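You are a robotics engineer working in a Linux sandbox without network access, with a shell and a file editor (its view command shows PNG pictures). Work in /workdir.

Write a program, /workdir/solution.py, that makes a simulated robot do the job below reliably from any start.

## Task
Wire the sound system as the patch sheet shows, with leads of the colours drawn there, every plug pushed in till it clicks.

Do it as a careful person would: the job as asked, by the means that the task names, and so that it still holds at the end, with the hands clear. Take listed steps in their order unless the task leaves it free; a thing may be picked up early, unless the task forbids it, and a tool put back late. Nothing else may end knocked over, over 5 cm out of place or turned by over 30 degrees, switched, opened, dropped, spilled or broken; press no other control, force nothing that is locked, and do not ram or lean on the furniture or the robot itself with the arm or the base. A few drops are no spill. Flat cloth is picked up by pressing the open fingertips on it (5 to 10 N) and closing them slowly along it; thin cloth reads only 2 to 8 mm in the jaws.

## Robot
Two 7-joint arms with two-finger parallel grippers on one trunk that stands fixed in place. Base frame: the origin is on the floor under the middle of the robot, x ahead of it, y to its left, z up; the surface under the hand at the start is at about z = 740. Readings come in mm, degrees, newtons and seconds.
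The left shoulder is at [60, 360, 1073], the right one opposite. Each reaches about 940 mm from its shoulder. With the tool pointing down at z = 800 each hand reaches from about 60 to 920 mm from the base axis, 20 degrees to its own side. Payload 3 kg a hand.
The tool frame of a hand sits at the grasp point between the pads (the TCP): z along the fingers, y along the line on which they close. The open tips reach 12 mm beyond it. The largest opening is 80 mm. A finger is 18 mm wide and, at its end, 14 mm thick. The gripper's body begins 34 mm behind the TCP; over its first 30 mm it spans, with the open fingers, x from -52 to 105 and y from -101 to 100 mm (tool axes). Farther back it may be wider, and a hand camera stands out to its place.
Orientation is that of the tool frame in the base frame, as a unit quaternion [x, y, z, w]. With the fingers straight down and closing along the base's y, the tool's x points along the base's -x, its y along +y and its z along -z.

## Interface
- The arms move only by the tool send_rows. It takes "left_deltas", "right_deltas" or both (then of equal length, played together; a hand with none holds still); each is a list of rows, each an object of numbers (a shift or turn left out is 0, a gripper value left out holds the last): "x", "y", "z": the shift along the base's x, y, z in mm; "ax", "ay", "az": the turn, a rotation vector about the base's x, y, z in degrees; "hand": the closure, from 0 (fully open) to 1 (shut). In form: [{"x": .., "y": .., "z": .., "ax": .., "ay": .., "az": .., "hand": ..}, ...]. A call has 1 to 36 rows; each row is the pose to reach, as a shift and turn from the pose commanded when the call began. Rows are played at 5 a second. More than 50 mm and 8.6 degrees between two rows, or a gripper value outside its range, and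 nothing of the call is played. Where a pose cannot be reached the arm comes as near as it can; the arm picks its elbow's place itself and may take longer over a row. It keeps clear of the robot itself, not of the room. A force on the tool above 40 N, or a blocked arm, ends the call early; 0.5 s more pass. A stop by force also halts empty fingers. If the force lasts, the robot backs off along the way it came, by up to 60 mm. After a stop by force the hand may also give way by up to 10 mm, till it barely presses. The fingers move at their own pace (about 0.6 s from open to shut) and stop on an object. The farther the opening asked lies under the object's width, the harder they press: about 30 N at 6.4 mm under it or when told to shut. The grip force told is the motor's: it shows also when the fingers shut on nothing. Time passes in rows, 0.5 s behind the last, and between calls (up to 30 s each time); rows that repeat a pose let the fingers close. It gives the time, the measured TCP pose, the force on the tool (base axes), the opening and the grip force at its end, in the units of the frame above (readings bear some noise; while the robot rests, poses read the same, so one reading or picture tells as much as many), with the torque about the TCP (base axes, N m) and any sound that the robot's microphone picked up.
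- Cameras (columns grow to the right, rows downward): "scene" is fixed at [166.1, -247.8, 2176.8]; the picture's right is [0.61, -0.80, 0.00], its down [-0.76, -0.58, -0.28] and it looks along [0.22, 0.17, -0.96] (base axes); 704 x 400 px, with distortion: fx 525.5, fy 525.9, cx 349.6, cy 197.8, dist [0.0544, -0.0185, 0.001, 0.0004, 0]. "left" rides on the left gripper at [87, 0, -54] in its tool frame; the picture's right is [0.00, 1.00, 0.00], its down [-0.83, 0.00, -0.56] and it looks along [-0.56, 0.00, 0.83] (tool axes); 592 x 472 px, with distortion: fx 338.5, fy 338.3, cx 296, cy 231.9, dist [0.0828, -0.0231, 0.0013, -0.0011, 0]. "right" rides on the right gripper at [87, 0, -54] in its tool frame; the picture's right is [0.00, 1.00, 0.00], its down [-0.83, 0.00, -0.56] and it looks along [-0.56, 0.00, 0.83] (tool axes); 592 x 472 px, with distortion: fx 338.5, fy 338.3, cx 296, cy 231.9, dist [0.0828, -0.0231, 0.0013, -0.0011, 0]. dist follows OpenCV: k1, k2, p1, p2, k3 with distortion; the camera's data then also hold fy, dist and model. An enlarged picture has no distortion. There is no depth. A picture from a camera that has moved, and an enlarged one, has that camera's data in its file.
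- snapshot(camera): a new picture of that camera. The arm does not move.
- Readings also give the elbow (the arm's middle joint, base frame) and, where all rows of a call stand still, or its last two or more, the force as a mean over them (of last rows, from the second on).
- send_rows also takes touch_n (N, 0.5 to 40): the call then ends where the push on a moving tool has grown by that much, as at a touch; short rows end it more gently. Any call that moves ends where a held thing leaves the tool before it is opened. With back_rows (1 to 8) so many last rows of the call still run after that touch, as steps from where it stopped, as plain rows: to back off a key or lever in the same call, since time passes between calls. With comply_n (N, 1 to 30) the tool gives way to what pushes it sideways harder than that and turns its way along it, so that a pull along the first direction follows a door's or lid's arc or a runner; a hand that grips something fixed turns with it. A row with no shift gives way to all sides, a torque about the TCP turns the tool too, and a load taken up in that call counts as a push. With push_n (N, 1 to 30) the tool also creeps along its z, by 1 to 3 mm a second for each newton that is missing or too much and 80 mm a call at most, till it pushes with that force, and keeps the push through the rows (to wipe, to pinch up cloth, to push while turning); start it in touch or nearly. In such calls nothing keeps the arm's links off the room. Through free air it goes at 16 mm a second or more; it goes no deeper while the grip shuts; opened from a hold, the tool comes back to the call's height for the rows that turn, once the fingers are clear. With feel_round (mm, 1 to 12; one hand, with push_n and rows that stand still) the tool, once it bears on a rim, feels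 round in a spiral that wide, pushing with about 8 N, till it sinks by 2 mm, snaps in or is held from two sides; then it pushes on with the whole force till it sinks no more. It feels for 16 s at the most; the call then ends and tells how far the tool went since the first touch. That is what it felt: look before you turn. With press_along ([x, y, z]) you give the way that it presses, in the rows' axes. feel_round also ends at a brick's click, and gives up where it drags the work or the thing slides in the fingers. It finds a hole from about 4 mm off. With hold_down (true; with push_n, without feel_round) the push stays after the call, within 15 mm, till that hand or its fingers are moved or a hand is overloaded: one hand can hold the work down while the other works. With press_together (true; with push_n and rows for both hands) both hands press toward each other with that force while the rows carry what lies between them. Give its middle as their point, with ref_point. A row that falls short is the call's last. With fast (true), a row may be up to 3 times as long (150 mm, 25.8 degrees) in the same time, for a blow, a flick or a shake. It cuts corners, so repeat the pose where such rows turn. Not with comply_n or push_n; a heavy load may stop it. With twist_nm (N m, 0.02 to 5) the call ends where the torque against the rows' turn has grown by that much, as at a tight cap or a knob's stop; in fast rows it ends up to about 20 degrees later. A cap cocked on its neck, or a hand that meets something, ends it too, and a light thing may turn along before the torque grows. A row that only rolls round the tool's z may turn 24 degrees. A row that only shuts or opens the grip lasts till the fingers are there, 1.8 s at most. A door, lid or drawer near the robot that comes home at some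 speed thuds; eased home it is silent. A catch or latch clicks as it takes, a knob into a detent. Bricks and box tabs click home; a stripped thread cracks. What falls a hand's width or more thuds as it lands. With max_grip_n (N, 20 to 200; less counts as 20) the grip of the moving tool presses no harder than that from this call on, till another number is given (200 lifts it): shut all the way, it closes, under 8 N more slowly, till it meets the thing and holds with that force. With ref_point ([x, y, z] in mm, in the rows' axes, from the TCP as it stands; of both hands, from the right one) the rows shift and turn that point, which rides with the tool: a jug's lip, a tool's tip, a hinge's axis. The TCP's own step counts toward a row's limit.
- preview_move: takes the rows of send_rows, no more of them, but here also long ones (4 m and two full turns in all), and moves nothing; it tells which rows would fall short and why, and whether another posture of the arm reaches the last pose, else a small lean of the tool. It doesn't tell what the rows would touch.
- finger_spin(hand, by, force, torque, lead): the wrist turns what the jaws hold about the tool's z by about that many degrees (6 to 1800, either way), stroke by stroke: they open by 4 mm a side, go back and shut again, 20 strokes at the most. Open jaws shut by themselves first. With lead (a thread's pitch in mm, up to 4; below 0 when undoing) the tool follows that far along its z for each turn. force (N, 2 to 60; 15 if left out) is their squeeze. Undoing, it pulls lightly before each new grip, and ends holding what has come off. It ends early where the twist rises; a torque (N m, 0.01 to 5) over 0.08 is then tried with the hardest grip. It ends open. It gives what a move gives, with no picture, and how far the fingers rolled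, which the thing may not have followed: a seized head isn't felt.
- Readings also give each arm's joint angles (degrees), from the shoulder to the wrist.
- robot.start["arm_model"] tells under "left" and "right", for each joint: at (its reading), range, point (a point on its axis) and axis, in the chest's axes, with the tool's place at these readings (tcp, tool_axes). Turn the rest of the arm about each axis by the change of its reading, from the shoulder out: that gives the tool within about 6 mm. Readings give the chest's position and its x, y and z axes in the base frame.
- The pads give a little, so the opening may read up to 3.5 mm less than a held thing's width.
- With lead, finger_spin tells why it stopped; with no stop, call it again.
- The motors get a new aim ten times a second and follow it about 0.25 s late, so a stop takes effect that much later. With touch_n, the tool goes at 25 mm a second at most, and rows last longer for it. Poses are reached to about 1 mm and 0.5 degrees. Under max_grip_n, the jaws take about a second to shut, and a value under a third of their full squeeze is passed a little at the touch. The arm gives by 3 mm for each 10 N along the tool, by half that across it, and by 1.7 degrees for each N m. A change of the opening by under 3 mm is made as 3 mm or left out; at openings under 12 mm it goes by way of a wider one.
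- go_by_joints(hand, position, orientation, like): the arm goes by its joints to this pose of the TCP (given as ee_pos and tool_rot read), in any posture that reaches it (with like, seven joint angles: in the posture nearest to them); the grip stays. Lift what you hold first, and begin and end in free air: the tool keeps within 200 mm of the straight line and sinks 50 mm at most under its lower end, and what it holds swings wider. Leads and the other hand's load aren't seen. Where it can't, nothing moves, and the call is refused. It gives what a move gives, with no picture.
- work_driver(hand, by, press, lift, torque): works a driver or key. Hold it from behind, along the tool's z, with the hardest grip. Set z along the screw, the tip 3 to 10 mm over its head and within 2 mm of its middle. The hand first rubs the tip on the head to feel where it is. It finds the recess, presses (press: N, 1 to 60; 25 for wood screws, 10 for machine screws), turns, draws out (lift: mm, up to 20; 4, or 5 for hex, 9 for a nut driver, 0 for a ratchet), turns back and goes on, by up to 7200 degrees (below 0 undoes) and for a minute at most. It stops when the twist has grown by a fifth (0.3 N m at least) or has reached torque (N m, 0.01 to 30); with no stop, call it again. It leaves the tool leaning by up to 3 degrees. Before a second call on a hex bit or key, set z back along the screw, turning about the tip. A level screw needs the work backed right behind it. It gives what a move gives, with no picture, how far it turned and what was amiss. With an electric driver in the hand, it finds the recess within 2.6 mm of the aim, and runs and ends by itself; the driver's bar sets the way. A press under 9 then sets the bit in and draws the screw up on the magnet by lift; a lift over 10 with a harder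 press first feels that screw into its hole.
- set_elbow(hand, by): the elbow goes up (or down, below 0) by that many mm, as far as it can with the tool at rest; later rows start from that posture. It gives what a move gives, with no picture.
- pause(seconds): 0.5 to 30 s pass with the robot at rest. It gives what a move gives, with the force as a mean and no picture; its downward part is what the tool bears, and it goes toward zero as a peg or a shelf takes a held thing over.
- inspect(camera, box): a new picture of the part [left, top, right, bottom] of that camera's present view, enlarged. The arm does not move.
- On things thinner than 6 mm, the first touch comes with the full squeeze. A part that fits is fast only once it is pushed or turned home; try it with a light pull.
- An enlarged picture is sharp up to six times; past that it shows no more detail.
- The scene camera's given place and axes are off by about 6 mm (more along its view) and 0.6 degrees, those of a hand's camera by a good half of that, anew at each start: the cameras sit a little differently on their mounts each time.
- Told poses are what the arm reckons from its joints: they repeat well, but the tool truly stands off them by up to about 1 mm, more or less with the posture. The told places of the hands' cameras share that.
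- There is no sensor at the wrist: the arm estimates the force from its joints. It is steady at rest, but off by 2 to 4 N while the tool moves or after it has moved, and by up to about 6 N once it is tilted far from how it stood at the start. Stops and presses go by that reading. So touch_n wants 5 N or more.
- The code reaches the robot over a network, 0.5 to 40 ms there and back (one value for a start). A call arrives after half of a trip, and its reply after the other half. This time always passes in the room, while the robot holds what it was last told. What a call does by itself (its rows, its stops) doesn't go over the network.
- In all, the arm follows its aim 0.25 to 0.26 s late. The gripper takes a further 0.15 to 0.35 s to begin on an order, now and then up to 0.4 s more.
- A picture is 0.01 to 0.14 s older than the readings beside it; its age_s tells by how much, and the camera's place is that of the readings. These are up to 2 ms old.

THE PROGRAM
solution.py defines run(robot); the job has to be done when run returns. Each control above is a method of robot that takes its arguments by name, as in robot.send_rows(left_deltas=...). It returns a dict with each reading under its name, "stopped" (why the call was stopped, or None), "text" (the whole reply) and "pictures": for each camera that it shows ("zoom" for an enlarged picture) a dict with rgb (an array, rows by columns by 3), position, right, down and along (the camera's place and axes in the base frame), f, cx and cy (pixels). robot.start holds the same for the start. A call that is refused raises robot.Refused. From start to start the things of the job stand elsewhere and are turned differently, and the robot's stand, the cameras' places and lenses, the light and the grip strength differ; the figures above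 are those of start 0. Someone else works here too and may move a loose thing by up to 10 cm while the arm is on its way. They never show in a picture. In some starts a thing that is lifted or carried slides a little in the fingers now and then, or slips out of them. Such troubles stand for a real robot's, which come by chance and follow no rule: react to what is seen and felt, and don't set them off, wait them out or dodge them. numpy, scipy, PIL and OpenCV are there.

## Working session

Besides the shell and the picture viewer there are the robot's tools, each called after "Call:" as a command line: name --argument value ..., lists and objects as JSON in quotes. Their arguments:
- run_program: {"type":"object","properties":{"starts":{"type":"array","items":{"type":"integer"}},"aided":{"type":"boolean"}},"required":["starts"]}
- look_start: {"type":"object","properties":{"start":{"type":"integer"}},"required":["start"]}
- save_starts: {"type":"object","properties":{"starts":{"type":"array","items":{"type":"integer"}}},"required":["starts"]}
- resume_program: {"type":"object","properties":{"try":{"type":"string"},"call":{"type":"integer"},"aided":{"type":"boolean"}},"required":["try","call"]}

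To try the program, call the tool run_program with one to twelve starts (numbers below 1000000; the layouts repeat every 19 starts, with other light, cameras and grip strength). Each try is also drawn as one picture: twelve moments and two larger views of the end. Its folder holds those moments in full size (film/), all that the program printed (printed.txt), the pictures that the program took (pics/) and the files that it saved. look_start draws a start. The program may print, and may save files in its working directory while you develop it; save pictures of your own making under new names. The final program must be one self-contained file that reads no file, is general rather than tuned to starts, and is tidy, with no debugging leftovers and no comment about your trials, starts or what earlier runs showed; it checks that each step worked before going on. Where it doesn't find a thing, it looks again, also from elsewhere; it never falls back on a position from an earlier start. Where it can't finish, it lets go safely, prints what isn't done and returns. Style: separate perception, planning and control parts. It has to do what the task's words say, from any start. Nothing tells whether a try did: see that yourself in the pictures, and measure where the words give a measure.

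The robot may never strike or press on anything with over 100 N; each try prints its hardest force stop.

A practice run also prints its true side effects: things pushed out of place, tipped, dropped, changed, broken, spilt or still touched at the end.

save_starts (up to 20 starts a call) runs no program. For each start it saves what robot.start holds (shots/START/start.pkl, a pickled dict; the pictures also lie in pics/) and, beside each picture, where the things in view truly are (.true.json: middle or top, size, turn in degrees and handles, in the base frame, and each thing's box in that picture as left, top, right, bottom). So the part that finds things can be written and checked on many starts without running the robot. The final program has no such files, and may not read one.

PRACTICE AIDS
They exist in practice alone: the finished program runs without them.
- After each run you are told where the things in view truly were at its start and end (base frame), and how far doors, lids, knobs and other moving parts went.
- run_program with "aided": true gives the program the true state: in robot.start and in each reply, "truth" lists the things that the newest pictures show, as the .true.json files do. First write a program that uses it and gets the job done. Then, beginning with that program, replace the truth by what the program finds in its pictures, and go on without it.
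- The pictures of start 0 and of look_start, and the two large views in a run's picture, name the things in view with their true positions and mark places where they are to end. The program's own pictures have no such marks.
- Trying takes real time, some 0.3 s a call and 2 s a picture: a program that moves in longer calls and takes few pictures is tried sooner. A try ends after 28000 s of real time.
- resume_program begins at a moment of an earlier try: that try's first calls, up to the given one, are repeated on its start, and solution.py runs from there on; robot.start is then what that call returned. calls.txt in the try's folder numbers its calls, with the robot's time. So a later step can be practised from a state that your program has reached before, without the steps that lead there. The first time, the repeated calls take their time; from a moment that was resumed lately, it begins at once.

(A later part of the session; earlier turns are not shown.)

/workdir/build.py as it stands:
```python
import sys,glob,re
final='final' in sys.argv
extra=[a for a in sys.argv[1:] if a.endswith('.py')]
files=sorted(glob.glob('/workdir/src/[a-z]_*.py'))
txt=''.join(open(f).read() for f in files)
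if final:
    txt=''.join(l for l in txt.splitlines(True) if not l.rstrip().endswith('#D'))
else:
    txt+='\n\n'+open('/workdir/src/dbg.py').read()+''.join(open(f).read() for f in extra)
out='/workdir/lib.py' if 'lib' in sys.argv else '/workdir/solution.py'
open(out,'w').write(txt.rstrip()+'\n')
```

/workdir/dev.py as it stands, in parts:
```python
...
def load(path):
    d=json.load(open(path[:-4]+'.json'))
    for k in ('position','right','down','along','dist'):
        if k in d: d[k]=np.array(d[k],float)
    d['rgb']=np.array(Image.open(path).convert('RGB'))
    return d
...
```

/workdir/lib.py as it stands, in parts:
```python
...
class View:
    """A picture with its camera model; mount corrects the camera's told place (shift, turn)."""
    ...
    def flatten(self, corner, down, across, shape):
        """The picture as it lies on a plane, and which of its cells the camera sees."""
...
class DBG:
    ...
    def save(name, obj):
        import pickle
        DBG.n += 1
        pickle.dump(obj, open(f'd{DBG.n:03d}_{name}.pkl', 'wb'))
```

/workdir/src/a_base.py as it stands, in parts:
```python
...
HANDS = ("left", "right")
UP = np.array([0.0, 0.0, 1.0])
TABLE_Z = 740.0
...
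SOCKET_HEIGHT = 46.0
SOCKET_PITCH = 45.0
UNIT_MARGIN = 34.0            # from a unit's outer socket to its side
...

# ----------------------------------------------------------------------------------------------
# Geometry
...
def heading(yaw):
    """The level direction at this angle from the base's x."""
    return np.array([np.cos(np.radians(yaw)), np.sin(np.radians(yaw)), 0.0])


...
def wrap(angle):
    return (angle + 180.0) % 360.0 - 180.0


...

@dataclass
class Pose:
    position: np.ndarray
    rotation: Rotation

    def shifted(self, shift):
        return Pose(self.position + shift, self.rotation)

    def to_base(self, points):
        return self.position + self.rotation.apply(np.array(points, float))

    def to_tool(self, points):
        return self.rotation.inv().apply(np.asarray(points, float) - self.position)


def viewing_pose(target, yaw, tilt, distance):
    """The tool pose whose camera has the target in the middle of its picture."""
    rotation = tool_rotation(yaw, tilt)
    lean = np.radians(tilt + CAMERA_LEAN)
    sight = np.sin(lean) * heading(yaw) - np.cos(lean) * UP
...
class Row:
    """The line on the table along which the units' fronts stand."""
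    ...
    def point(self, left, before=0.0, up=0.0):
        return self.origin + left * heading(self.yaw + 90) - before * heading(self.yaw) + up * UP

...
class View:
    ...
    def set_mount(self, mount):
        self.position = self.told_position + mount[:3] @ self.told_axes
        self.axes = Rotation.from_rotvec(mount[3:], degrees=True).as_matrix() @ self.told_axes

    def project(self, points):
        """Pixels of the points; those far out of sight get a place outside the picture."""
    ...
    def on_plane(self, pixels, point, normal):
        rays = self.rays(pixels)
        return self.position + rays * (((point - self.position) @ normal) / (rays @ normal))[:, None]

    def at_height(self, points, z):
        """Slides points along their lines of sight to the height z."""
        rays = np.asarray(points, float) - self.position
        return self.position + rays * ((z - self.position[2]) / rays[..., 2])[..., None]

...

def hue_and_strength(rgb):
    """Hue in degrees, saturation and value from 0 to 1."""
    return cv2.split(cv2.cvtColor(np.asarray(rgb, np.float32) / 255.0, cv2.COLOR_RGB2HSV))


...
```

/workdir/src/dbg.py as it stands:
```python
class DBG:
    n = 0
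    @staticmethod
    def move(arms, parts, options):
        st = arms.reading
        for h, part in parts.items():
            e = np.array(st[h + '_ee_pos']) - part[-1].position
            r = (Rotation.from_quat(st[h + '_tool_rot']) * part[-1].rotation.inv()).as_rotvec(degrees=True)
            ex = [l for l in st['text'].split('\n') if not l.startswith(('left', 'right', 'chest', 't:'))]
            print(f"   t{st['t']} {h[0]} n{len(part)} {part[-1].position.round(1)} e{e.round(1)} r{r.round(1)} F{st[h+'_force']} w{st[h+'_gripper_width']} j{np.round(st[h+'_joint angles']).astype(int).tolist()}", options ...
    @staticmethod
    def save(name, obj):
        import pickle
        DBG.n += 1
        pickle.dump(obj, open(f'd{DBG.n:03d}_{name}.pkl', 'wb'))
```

View /workdir/v/m.png

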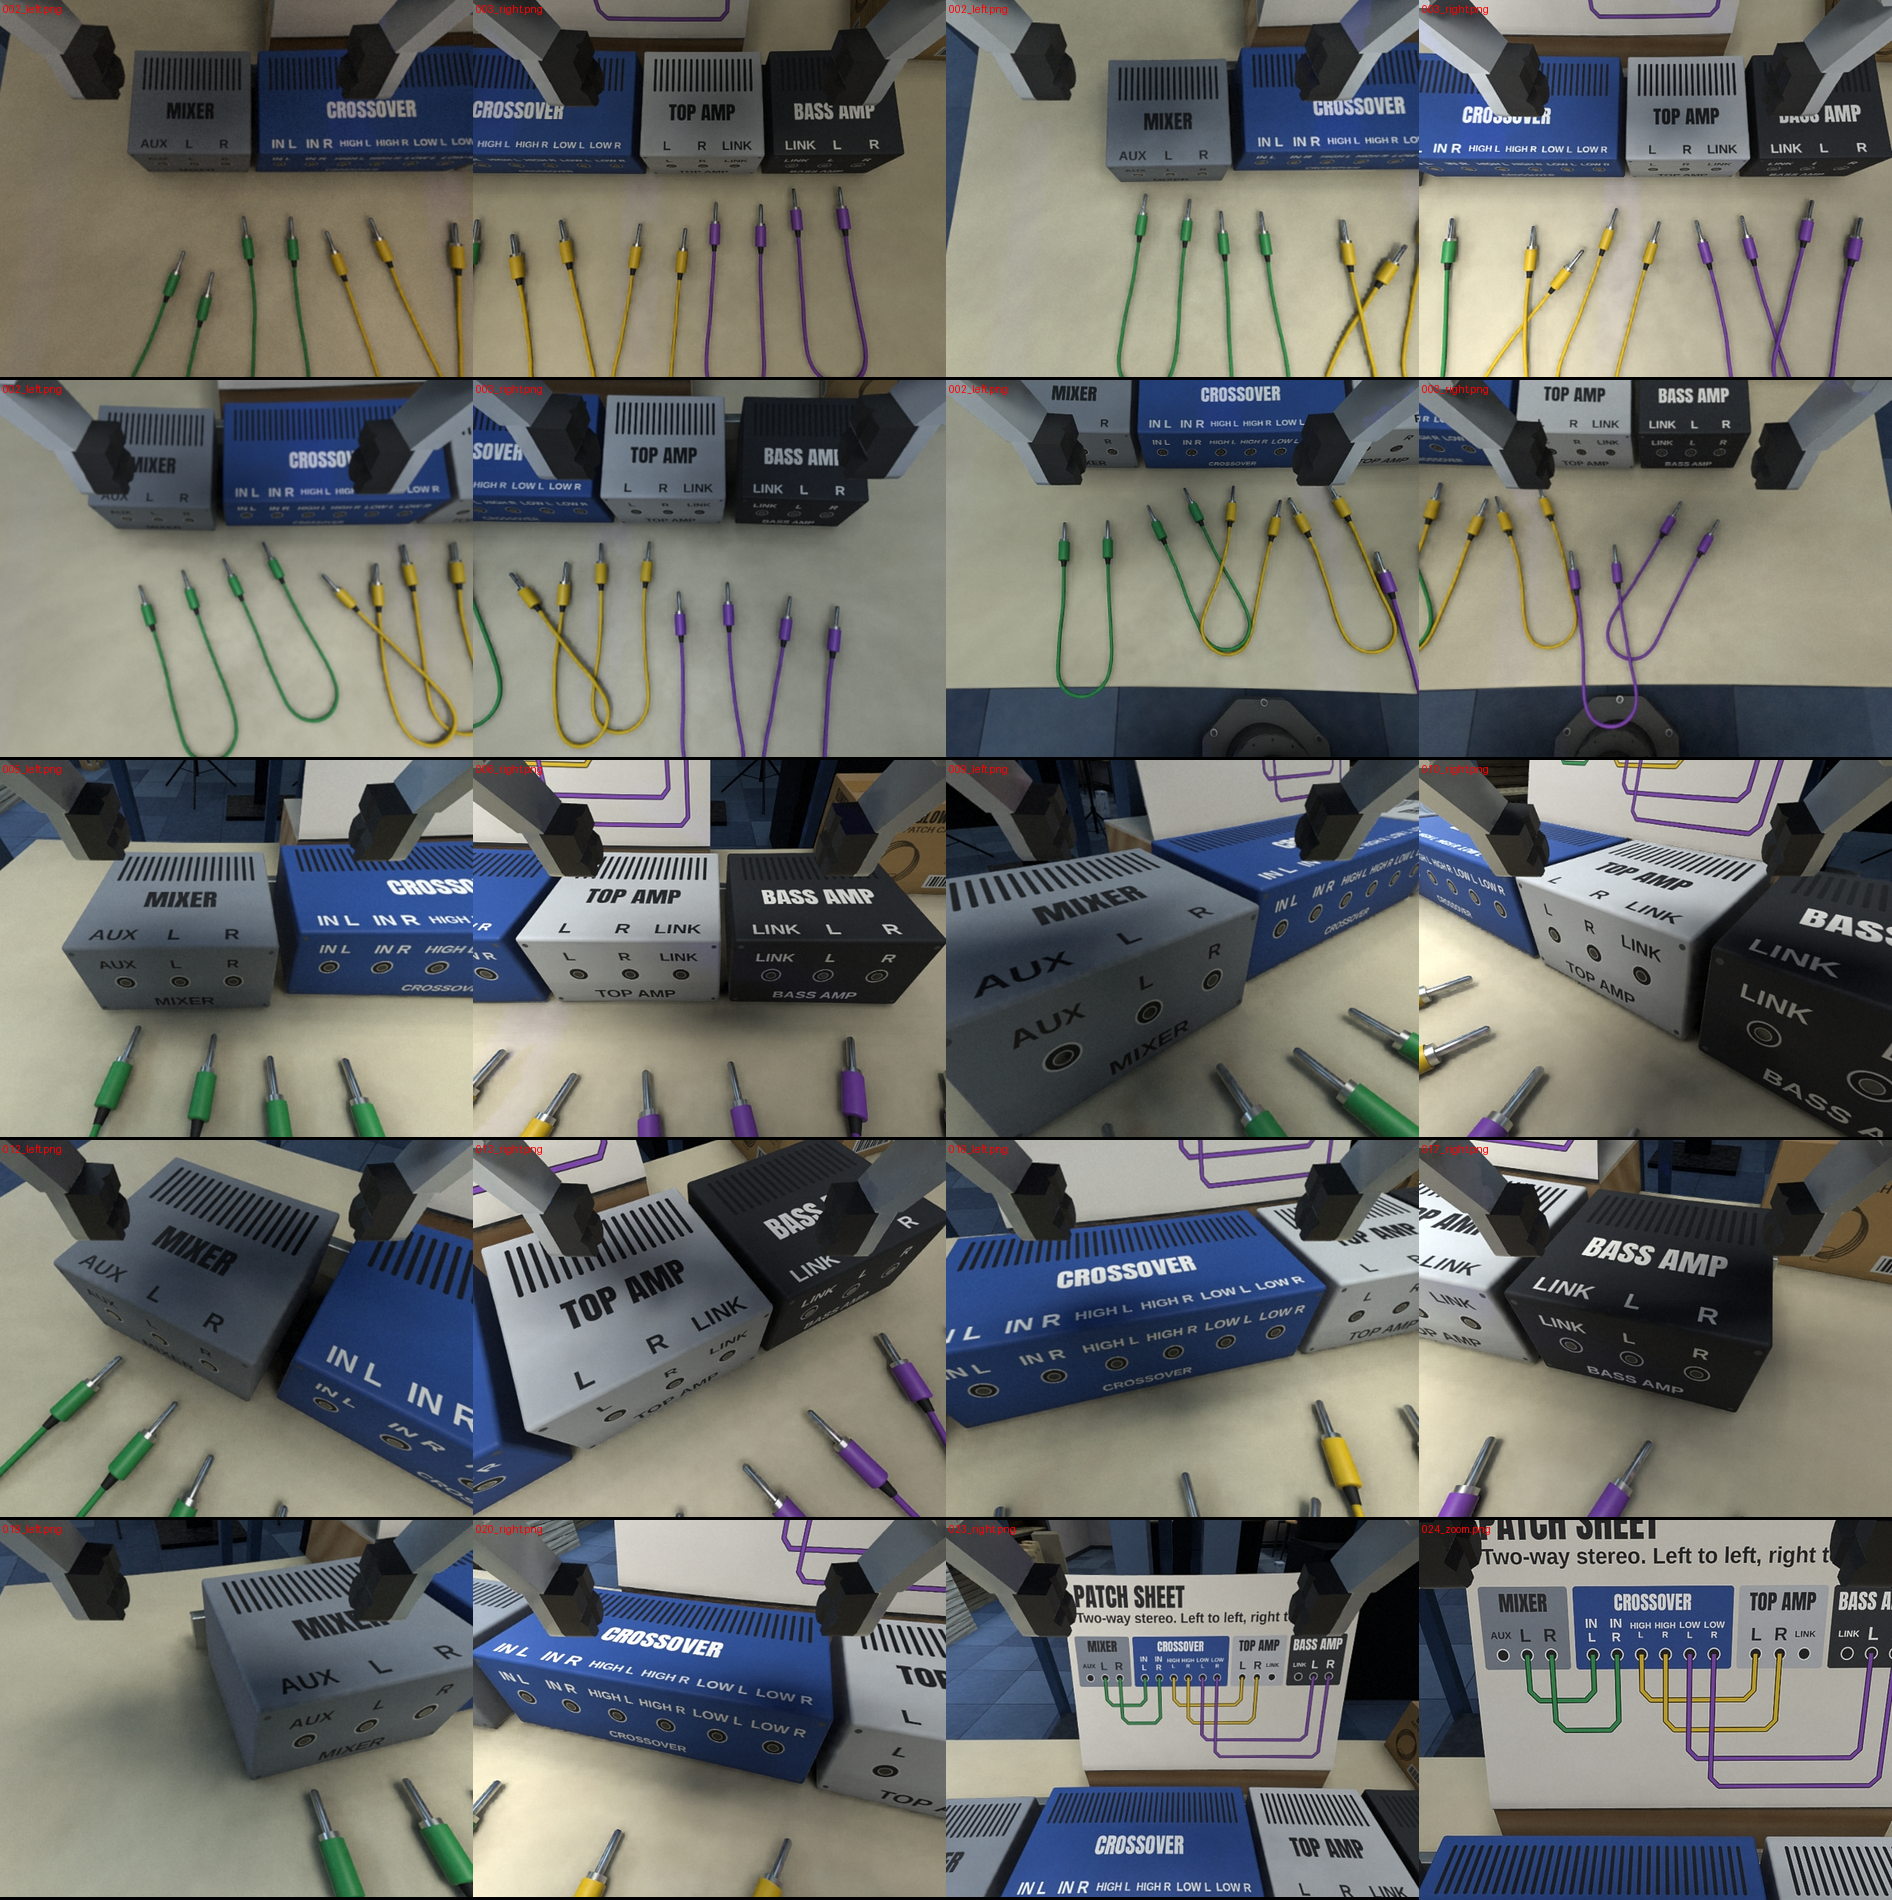

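```bash
cd /workdir; python3 - <<'E'
from lib import *
from dev import load
from PIL import Image
import pickle
ims=[]
for f,y in (('013_zoom',-7.3),('039_zoom',-174.3)):
    v=View(load(f'runs/005_start0/pics/{f}.png'))
    im,_=v.flatten(np.array([639,y+15,801.]),[0,0,-.05],[0,-.05,0],(600,600)); ims.append(im)
    g=im.mean(2); 
    best=None
    yy,xx=np.indices(g.shape)
    # centre by symmetry of the black annulus
    m=ndimage.binary_fill_holes(g<70); lab,n=ndimage.label(m); k=lab[320,300]; cy,cx=ndimage.center_of_mass(lab==k)
    r=np.hypot(yy-cy,xx-cx)*.05; up=yy<cy
    print(cx,cy,np.sqrt((lab==k).sum()/np.pi)*.05)
    print([(round(a,1),int(g[(r>a-.1)&(r<a+.1)&up].mean())) for a in np.arange(3,10,.2)])
Image.fromarray(np.hstack(ims)).save('v/m.png')
L=pickle.load(open('runs/006_start14/d001_survey.pkl','rb'))
E
grep -l -i "mixer" shots/*/pics/*.true.json | head; python3 - <<'E'
import json,glob
for f in sorted(glob.glob('/workdir/shots/*/pics/*.true.json')):
    for t in json.load(open(f))['things']:
        if 'jack' not in t['name']: print(f[15:],t)
E
```

```text
285.0880356510447 301.3342433006729 7.343572762440488
[(np.float64(3.0), 70), (np.float64(3.2), 68), (np.float64(3.4), 67), (np.float64(3.6), 81), (np.float64(3.8), 143), (np.float64(4.0), 175), (np.float64(4.2), 171), (np.float64(4.4), 121), (np.float64(4.6), 59), (np.float64(4.8), 46), (np.float64(5.0), 46), (np.float64(5.2), 46), (np.float64(5.4), 46), (np.float64(5.6), 47), (np.float64(5.8), 47), (np.float64(6.0), 47), (np.float64(6.2), 47), (np.float64(6.4), 47), (np.float64(6.6), 47), (np.float64(6.8), 47), (np.float64(7.0), 47), (np.float64(7.2), 49), (np.float64(7.4), 113), (np.float64(7.6), 193), (np.float64(7.8), 215), (np.float64(8.0), 217), (np.float64(8.2), 217), (np.float64(8.4), 212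), (np.float64(8.6), 158), (np.float64(8.8), 113), (np.float64(9.0), 102), (np.float64(9.2), 102), (np.float64(9.4), 102), (np.float64(9.6), 102), (np.float64(9.8), 102)]
299.75300243807 296.42587966168014 7.271591761328492
[(np.float64(3.0), 68), (np.float64(3.2), 66), (np.float64(3.4), 74), (np.float64(3.6), 117), (np.float64(3.8), 155), (np.float64(4.0), 164), (np.float64(4.2), 135), (np.float64(4.4), 80), (np.float64(4.6), 51), (np.float64(4.8), 45), (np.float64(5.0), 45), (np.float64(5.2), 45), (np.float64(5.4), 45), (np.float64(5.6), 45), (np.float64(5.8), 45), (np.float64(6.0), 45), (np.float64(6.2), 45), (np.float64(6.4), 45), (np.float64(6.6), 45), (np.float64(6.8), 45), (np.float64(7.0), 45), (np.float64(7.2), 80), (np.float64(7.4), 152), (np.float64(7.6), 198), (np.float64(7.8), 206), (np.float64(8.0), 206), (np.float64(8.2), 205), (np.float64(8.4), 200), (np.float64(8.6), 194), (np.float64(8.8), 191), (np.float64(9.0), 190), (np.float64(9.2), 190), (np.float64(9.4), 190), (np.float64(9.6), 190), (np.float64(9.8), 190)]
```

View /workdir/v/m.png

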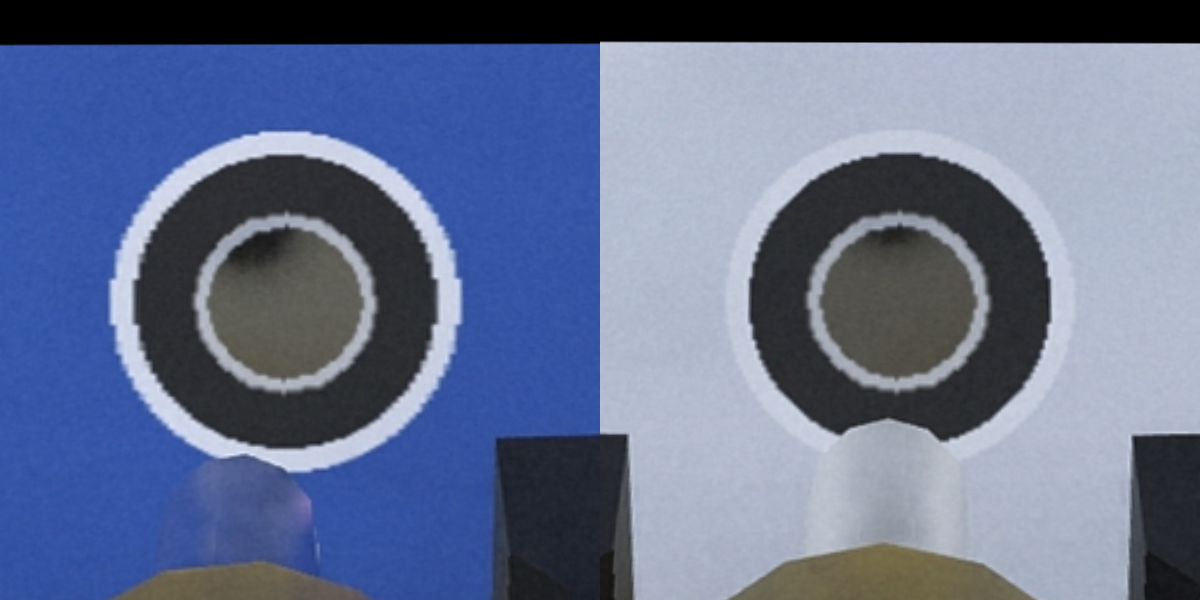

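```bash
cd /workdir; python3 - <<'E'
import re
s=open('src/a_base.py').read()
i=s.index('def hue_and_strength')
s=s[:i]+'''def hsv(rgb):
    """Hue in degrees, saturation and value of a picture that runs from 0 to about 1."""
    return cv2.split(cv2.cvtColor(np.asarray(rgb, np.float32), cv2.COLOR_RGB2HSV))


def balanced(rgb, where):
    """The picture scaled so that the pale surface that fills most of where comes out white."""
    pixels = rgb[where].astype(np.float32)
    pixels = pixels[pixels.sum(1) >= np.percentile(pixels.sum(1), 55)] if len(pixels) else np.full((1, 3), 255.0)
    return rgb.astype(np.float32) / np.maximum(np.median(pixels, 0), 20).astype(np.float32)


def blue_mask(image):
    hue, saturation, value = hsv(cv2.GaussianBlur(image, (0, 0), 1.0))
    return (np.abs(wrap(hue - 224)) < 16) & (saturation > 0.52) & (value > 0.3)


def sample(image, rows, columns):
    """The picture's values between its pixels."""
    shape = np.shape(rows)
    places = [np.asarray(a, np.float32).reshape(-1, shape[-1]) for a in (columns, rows)]
    return cv2.remap(image, *places, cv2.INTER_LINEAR).reshape(shape + image.shape[2:])


'''
open('src/a_base.py','w').write(s)
E
cat > src/b_row.py <<'E'
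# ----------------------------------------------------------------------------------------------
# Perception: the units and their sockets
# ----------------------------------------------------------------------------------------------

def find_row(views):
    """The row of units, from the blue one as seen from above and before it."""
    corner, step, shape = np.array([420.0, -500.0, TABLE_Z]), 2.0, (300, 550)
    foot = []
    for view in views:
        image, seen = view.flatten(corner, [step, 0, 0], [0, step, 0], shape)
        image = balanced(image, seen & (np.arange(shape[0]) < 110)[:, None])
        blue = ndimage.binary_opening(blue_mask(image) & seen, np.ones((3, 3)))
        pale = image.min(-1) > 0.35
        for column in range(shape[1]):
            rows = np.flatnonzero(blue[:, column])
            if len(rows) > 12 and rows[0] > 14 and pale[rows[0] - 14:rows[0] - 6, column].mean() > 0.7:
                foot.append(corner[:2] + step * np.array([rows[0], column]))
    if len(foot) < 60:
        return None
    foot = np.array(foot)
    best_score, edge = 0.0, None
    for yaw in np.arange(-25.0, 25.1, 0.5):
        depth = foot @ heading(yaw)[:2]
        for level in np.unique(np.round(depth / 2)) * 2:
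            score = np.maximum(0, 1 - ((depth - level) / 5) ** 2)
            if score.sum() > best_score:
                best_score, edge = score.sum(), foot[score > 0]
    yaw = -np.degrees(np.arctan(np.polyfit(edge[:, 1], edge[:, 0], 1)[0]))
    row = Row(np.r_[edge.mean(0), TABLE_Z], yaw)
    low, high = np.percentile(row.left(edge), [1, 99])
    return Row(row.point((low + high) / 2), yaw) if 200 < high - low < 400 else None


def ring_response(image, step, blur=0.45):
    """How much each cell of a flattened front looks like the middle of a socket, from -1 to 1."""
    half = int(8.4 / step)
    radius = step * np.hypot(*np.mgrid[-half - 6:half + 7, -half - 6:half + 7])
    pattern = np.select([radius < 3.7, radius < 4.4, radius < 7.35, radius < 8.6], [0.15, 0.8, 0.0, 1.0], 0.5)
    pattern = cv2.GaussianBlur(pattern.astype(np.float32), (0, 0), blur / step)[6:-6, 6:-6]
    weight = (radius[6:-6, 6:-6] < 8.3).astype(np.float32)
    weight /= weight.sum()
    pattern = pattern - (pattern * weight).sum()
    grey = image.astype(np.float32).mean(-1)
    grey -= grey.mean()
    spread = cv2.filter2D(grey * grey, -1, weight) - cv2.filter2D(grey, -1, weight) ** 2
    return cv2.filter2D(grey, -1, pattern * weight) / np.sqrt((spread + 6.0) * (pattern ** 2 * weight).sum())


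def centre_ring(view, guess, yaw, reach=2.5):
    """The pixel of the socket's middle near the guess, and how well it matches."""
    step = 0.2
    half = int((reach + 9) / step)
    down, across = -step * UP, -step * heading(yaw + 90)
    image, _ = view.flatten(guess - half * (down + across), down, across, (2 * half + 1,) * 2)
    inner = int(reach / step)
    response = ring_response(image, step)[half - inner:half + inner + 1, half - inner:half + inner + 1]
    row, column = np.unravel_index(np.argmax(response[1:-1, 1:-1]), (2 * inner - 1,) * 2)
    patch = response[row:row + 3, column:column + 3]
    fine = [np.clip((a - c) / min(2 * (a - 2 * b + c), -1e-6), -1, 1) for a, b, c in (patch[:, 1], patch[1])]
    place = guess + (row + 1 - inner + fine[0]) * down + (column + 1 - inner + fine[1]) * across
    return view.project(place), float(patch[1, 1])


def find_rings(view, row, socket_z, depths=range(-20, 61, 10)):
    """The sockets in a picture, each as (pixel, place); depths are tried before the row."""
    step, found = 0.5, []
    middle = row.left(view.position)
    for depth in depths:
        corner = row.point(middle + 400, depth, socket_z - TABLE_Z + 18)
        down, across = -step * UP, -step * heading(row.yaw + 90)
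        image, seen = view.flatten(corner, down, across, (73, 1600))
        response = ring_response(image, step) * ndimage.minimum_filter(seen, 35, mode="constant")
        for r, c in np.argwhere((response > 0.5) & (response == ndimage.maximum_filter(response, 15))):
            found.append((response[r, c], view.at_height(corner + r * down + c * across, socket_z)))
    rings, tried = [], []
    for _, place in sorted(found, key=lambda item: -item[0]):
        pixel = view.project(place)
        if all(np.linalg.norm(pixel - other) > 6 for other in tried):
            tried.append(pixel)
            pixel, match = centre_ring(view, place, row.yaw)
            if match > 0.68:
                rings.append((pixel, view.on_plane([pixel], socket_z * UP, UP)[0]))
    return rings


def group_sockets(places, row, counts):
    """Sorts sightings into units with these numbers of sockets. Gives each its (unit, socket), or None."""
    left, before = row.left(places), row.before(places)
    order, clusters = np.argsort(-left), []
    for k in order:
        home = [c for c in clusters if abs(left[c].mean() - left[k]) < 11 and abs(before[c].mean() - before[k]) < 11]
        if home:
            home[0].append(k)
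        else:
            clusters.append([k])
    middles = np.array([[left[c].mean(), before[c].mean()] for c in clusters])
    chains = []
    for k in sorted(range(len(clusters)), key=lambda k: -middles[k, 0]):
        home = [c for c in chains if np.linalg.norm(middles[c[-1]] - middles[k] - [SOCKET_PITCH, 0]) < 9]
        if home:
            home[0].append(k)
        else:
            chains.append([k])
    chains = sorted(chains, key=lambda chain: -sum(len(clusters[k]) for k in chain))[:len(counts)]
    chains.sort(key=lambda chain: -middles[chain[0], 0])
    if [len(chain) for chain in chains] != list(counts):
        return None
    return {k: (u, s) for u, chain in enumerate(chains) for s, c in enumerate(chain) for k in clusters[c]}


def adjust(sightings, counts, row):
    """Fits the units' places and both cameras' mounts to the sightings (hand, view, pixel, place, label)."""
    def unpack(values):
        mounts = dict(zip(HANDS, values[:12].reshape(2, 6)))
        poses = values[14:].reshape(-1, 3)
        return mounts, [Unit(np.r_[pose[:2], values[12]], pose[2], count, values[13])
                        for pose, count in zip(poses, counts)]

    def misfit(values):
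        mounts, units = unpack(values)
        parts = [values[:12] / np.tile([3, 3, 3, 0.3, 0.3, 0.3], 2), [(values[12] - TABLE_Z - SOCKET_HEIGHT) / 0.7]]
        for view, (hand, pixels, labels) in by_view.items():
            view.set_mount(mounts[hand])
            parts.append((view.project([units[u].socket(s) for u, s in labels]) - pixels).ravel() / 0.6)
        return np.concatenate(parts)

    by_view = {}
    for hand, view, pixel, _, label in sightings:
        entry = by_view.setdefault(view, (hand, [], []))
        entry[1].append(pixel)
        entry[2].append(label)
    first = [np.r_[np.mean([place[:2] + (s - (count - 1) / 2) * SOCKET_PITCH * heading(row.yaw + 90)[:2]
                            for *_, place, (owner, s) in sightings if owner == u], 0), row.yaw]
             for u, count in enumerate(counts)]
    start = np.r_[np.zeros(12), TABLE_Z + SOCKET_HEIGHT, SOCKET_PITCH, np.ravel(first)]
    fit = optimize.least_squares(misfit, start, loss="soft_l1")
    return (*unpack(fit.x), float(np.median(np.abs(fit.fun[13:]))))


E
python3 - <<'E'
s=open('/workdir/src/a_base.py').read()
a=s.index('@dataclass\nclass Socket'); b=s.index('# ------',a)
s=s[:a]+'''@dataclass
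class Unit:
    """A box with a level row of sockets in its front, counted from the left."""
    middle: np.ndarray        # of the row of sockets
    yaw: float                # the way into them
    count: int
    pitch: float

    def socket(self, index):
        return self.middle + ((self.count - 1) / 2 - index) * self.pitch * heading(self.yaw + 90)

    def front(self):
        return Row(np.r_[self.middle[:2], TABLE_Z], self.yaw)

    def half_width(self):
        return (self.count - 1) / 2 * self.pitch + UNIT_MARGIN


'''+s[b:]
open('/workdir/src/a_base.py','w').write(s)
E
python3 build.py lib; cat > t1.py <<'E'
import pickle,time
from lib import *
from dev import load
np.set_printoptions(precision=2,suppress=True,linewidth=200)
for i in range(19):
    s=pickle.load(open(f'shots/{i}/start.pkl','rb'))
    r=find_row([View(s['pictures'][h]) for h in HANDS]); print(i,r and (r.origin.round()[:2],round(float(r.yaw),1)),end='; ')
print(find_row([View(load(f'runs/006_start1/pics/{f}.png')) for f in ('002_left','003_right')]))
for st in (5,14,18):
    L=pickle.load(open(f'runs/006_start{st}/d001_survey.pkl','rb'))
    row=find_row([View(p) for p in L['over']]); print(row)
    t=time.time(); S=[]
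    for h,p in L['sock']:
        v=View(p); R=find_rings(v,row,786)
        print(h,sorted([(int(row.left(q)),int(row.before(q)),round(centre_ring(v,q,row.yaw)[1],2)) for _,q in R]))
        S+=[(h,v,px,q) for px,q in R]
    lab=group_sockets(np.array([s[3] for s in S]),row,(3,6,3,3)); print(len(S),lab and len(lab),time.time()-t)
    m,U,e=adjust([S[k]+(l,) for k,l in lab.items()],(3,6,3,3),row); print(m,e); [print(u) for u in U]; print(time.time()-t)
E
python3 t1.py
```

```text
0 (array([647.,  20.]), -1.2); 1 (array([599., 127.]), 2.9); 2 (array([698., 165.]), -0.2); 3 (array([600.,  62.]), 0.5); 4 (array([600., 122.]), 0.6); 5 (array([646., 174.]), 0.2); 6 (array([596.,  -0.]), 0.7); 7 (array([596.,   9.]), -0.2); 8 (array([596.,  99.]), 0.2); 9 (array([694.,  62.]), 0.8); 10 (array([600., 211.]), -0.3); 11 (array([701.,  61.]), -0.1); 12 (array([599.,  57.]), 0.4); 13 None; 14 (array([597.,  56.]), 0.1); 15 (array([646.,  12.]), 0.2); 16 (array([603.,   2.]), 0.3); 17 (array([697., 219.]), -0.0); 18 (array([750., 207.]), -0.3); Row(origin=array([595.99, 101.  , 740.  ]), yaw=np.float64(-0.01358293650809208))
Row(origin=array([645.83, 152.99, 740.  ]), yaw=np.float64(0.40786422624867275))
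left [(-11, 9, 0.81), (32, 9, 0.83), (78, 9, 0.82), (122, 8, 0.83), (205, 15, 0.82), (250, 15, 0.82), (295, 13, 0.85)]
right [(-456, 14, 0.86), (-409, 12, 0.87), (-361, 10, 0.88), (-268, 7, 0.92), (-221, 7, 0.92), (-173, 7, 0.91)]
left [(38, 10, 0.71), (83, 10, 0.78), (127, 10, 0.82), (209, 16, 0.92), (254, 15, 0.93), (298, 14, 0.94)]
right [(-364, 7, 0.82), (-270, 5, 0.88), (-222, 5, 0.91), (-174, 5, 0.88), (-91, 5, 0.74)]
left [(30, 6, 0.78), (75, 6, 0.79), (121, 5, 0.78), (204, 12, 0.72)]
right [(-269, 9, 0.82), (-221, 9, 0.81), (-173, 9, 0.78)]
left [(-222, 11, 0.82), (-177, 11, 0.85), (-100, 10, 0.81), (-55, 10, 0.82), (-10, 9, 0.87), (33, 9, 0.87), (78, 9, 0.84)]
right [(-451, 14, 0.83), (-403, 11, 0.84), (-355, 9, 0.84), (-260, 7, 0.81)]
left [(207, 15, 0.84), (252, 14, 0.87), (297, 13, 0.89)]
right [(-186, 6, 0.9), (-105, 6, 0.91), (-57, 5, 0.91), (-10, 5, 0.91), (37, 5, 0.91), (84, 4, 0.89), (132, 4, 0.87)]
52 51 6.2810585498809814
{'left': array([ 1.65,  2.44,  2.6 ,  0.22, -0.19, -0.01]), 'right': array([ 4.52,  0.67, 13.25, -0.02,  0.26, -0.08])} 0.17049360413163112
Unit(middle=array([634.07, 406.5 , 785.68]), yaw=np.float64(-0.8626025566040483), count=3, pitch=np.float64(45.00069880887598))
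Unit(middle=array([641.2 , 165.78, 785.68]), yaw=np.float64(0.03432944008779778), count=6, pitch=np.float64(45.00069880887598))
Unit(middle=array([641.42, -69.52, 785.68]), yaw=np.float64(-0.06350033593224852), count=3, pitch=np.float64(45.00069880887598))
Unit(middle=array([ 637.86, -248.43,  785.68]), yaw=np.float64(-2.607258098343249), count=3, pitch=np.float64(45.00069880887598))
6.866530656814575
Row(origin=array([594.6 ,  74.12, 740.  ]), yaw=np.float64(-2.832953173128857))
left [(9, 5, 0.9), (54, 8, 0.91), (100, 10, 0.91), (185, 31, 0.91), (231, 34, 0.88), (277, 37, 0.85)]
right [(-459, -12, 0.89), (-414, -9, 0.9), (-369, -7, 0.92), (-289, -3, 0.95), (-245, -1, 0.93), (-200, 0, 0.91)]
left [(6, 5, 0.74), (52, 8, 0.8), (98, 10, 0.85), (184, 31, 0.9), (230, 35, 0.91), (277, 38, 0.87)]
right [(-371, -8, 0.9), (-292, -4, 0.92), (-248, -2, 0.9), (-204, 0, 0.87), (-128, 3, 0.72)]
left [(55, 7, 0.71), (101, 10, 0.72)]
right [(-242, -2, 0.8), (-196, 0, 0.75)]
left [(-249, -7, 0.87), (-203, -5, 0.89), (-124, -1, 0.9), (-78, 1, 0.92), (-32, 3, 0.93), (13, 5, 0.92), (59, 7, 0.89), (105, 10, 0.86)]
right [(-460, -13, 0.9), (-415, -10, 0.89), (-370, -8, 0.86), (-291, -4, 0.78)]
left [(182, 31, 0.73), (228, 34, 0.8), (274, 37, 0.85)]
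right [(-200, 0, 0.95), (-123, 3, 0.93), (-78, 6, 0.92), (-33, 8, 0.92), (10, 10, 0.9), (55, 13, 0.88), (99, 15, 0.84)]
49 49 6.226017713546753
{'left': array([ 1.08, -1.1 ,  4.12, -0.01,  0.05,  0.08]), 'right': array([-0.2 ,  2.24,  2.16,  0.33, -0.26, -0.03])} 0.17985786667009526
Unit(middle=array([570.93, 307.  , 786.21]), yaw=np.float64(1.0961770268865396), count=3, pitch=np.float64(45.01456063386957))
Unit(middle=array([588.49,  65.36, 786.21]), yaw=np.float64(0.1087624265364026), count=6, pitch=np.float64(45.01456063386957))
Unit(middle=array([ 588.69, -169.47,  786.21]), yaw=np.float64(-0.02291789669184785), count=3, pitch=np.float64(45.01456063386957))
Unit(middle=array([ 588.63, -339.6 ,  786.21]), yaw=np.float64(-0.036895554105268714), count=3, pitch=np.float64(45.01456063386957))
6.6213178634643555
Row(origin=array([746.2 , 251.01, 740.  ]), yaw=np.float64(-0.37331284509754237))
left [(-15, 4, 0.92), (29, 4, 0.92), (73, 3, 0.94), (151, 3, 0.95), (196, 3, 0.95), (241, 3, 0.96)]
right [(-480, 0, 0.82), (-436, 0, 0.84), (-392, 0, 0.84), (-313, 0, 0.92), (-269, 0, 0.93), (-224, 1, 0.93), (-147, 1, 0.88)]
left [(-107, 5, 0.7), (-62, 5, 0.77), (-17, 5, 0.86), (27, 5, 0.87), (72, 5, 0.9), (150, 5, 0.96), (195, 5, 0.96), (240, 5, 0.95)]
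right [(-390, 1, 0.9), (-312, 2, 0.94), (-267, 3, 0.93), (-223, 3, 0.91), (-146, 4, 0.78), (-101, 4, 0.75), (-55, 5, 0.69)]
left [(30, 3, 0.85), (74, 3, 0.86), (152, 3, 0.88), (196, 3, 0.85), (241, 3, 0.82)]
right [(-314, 0, 0.84), (-271, 0, 0.85), (-226, 1, 0.87), (-150, 2, 0.81)]
left [(-275, 3, 0.94), (-230, 3, 0.95), (-152, 3, 0.93), (-107, 3, 0.95), (-62, 3, 0.94), (-17, 3, 0.95), (27, 3, 0.94), (72, 3, 0.94)]
right [(-482, 0, 0.88), (-438, 0, 0.88), (-393, 1, 0.87), (-314, 1, 0.91), (-269, 2, 0.89)]
left [(150, 5, 0.91), (195, 5, 0.93), (240, 5, 0.95)]
right [(-220, 2, 0.94), (-144, 2, 0.9), (-100, 3, 0.88), (-56, 3, 0.86), (-12, 3, 0.88), (32, 4, 0.88), (77, 4, 0.85)]
60 60 6.881024360656738
{'left': array([ 1.8 , -0.88, -1.53, -0.17, -0.16,  0.27]), 'right': array([-0.7 , -1.4 , -5.59, -0.13,  0.53, -0.09])} 0.3216392190319558
Unit(middle=array([741.26, 449.43, 785.94]), yaw=np.float64(-0.14666457598737057), count=3, pitch=np.float64(45.00062174308578))
Unit(middle=array([740.88, 214.26, 785.94]), yaw=np.float64(-0.18696235864446414), count=6, pitch=np.float64(45.00062174308578))
Unit(middle=array([740.5 , -20.52, 785.94]), yaw=np.float64(-0.02695965548716945), count=3, pitch=np.float64(45.00062174308578))
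Unit(middle=array([ 740.81, -189.99,  785.94]), yaw=np.float64(0.03483643327031581), count=3, pitch=np.float64(45.00062174308578))
7.301891088485718
```

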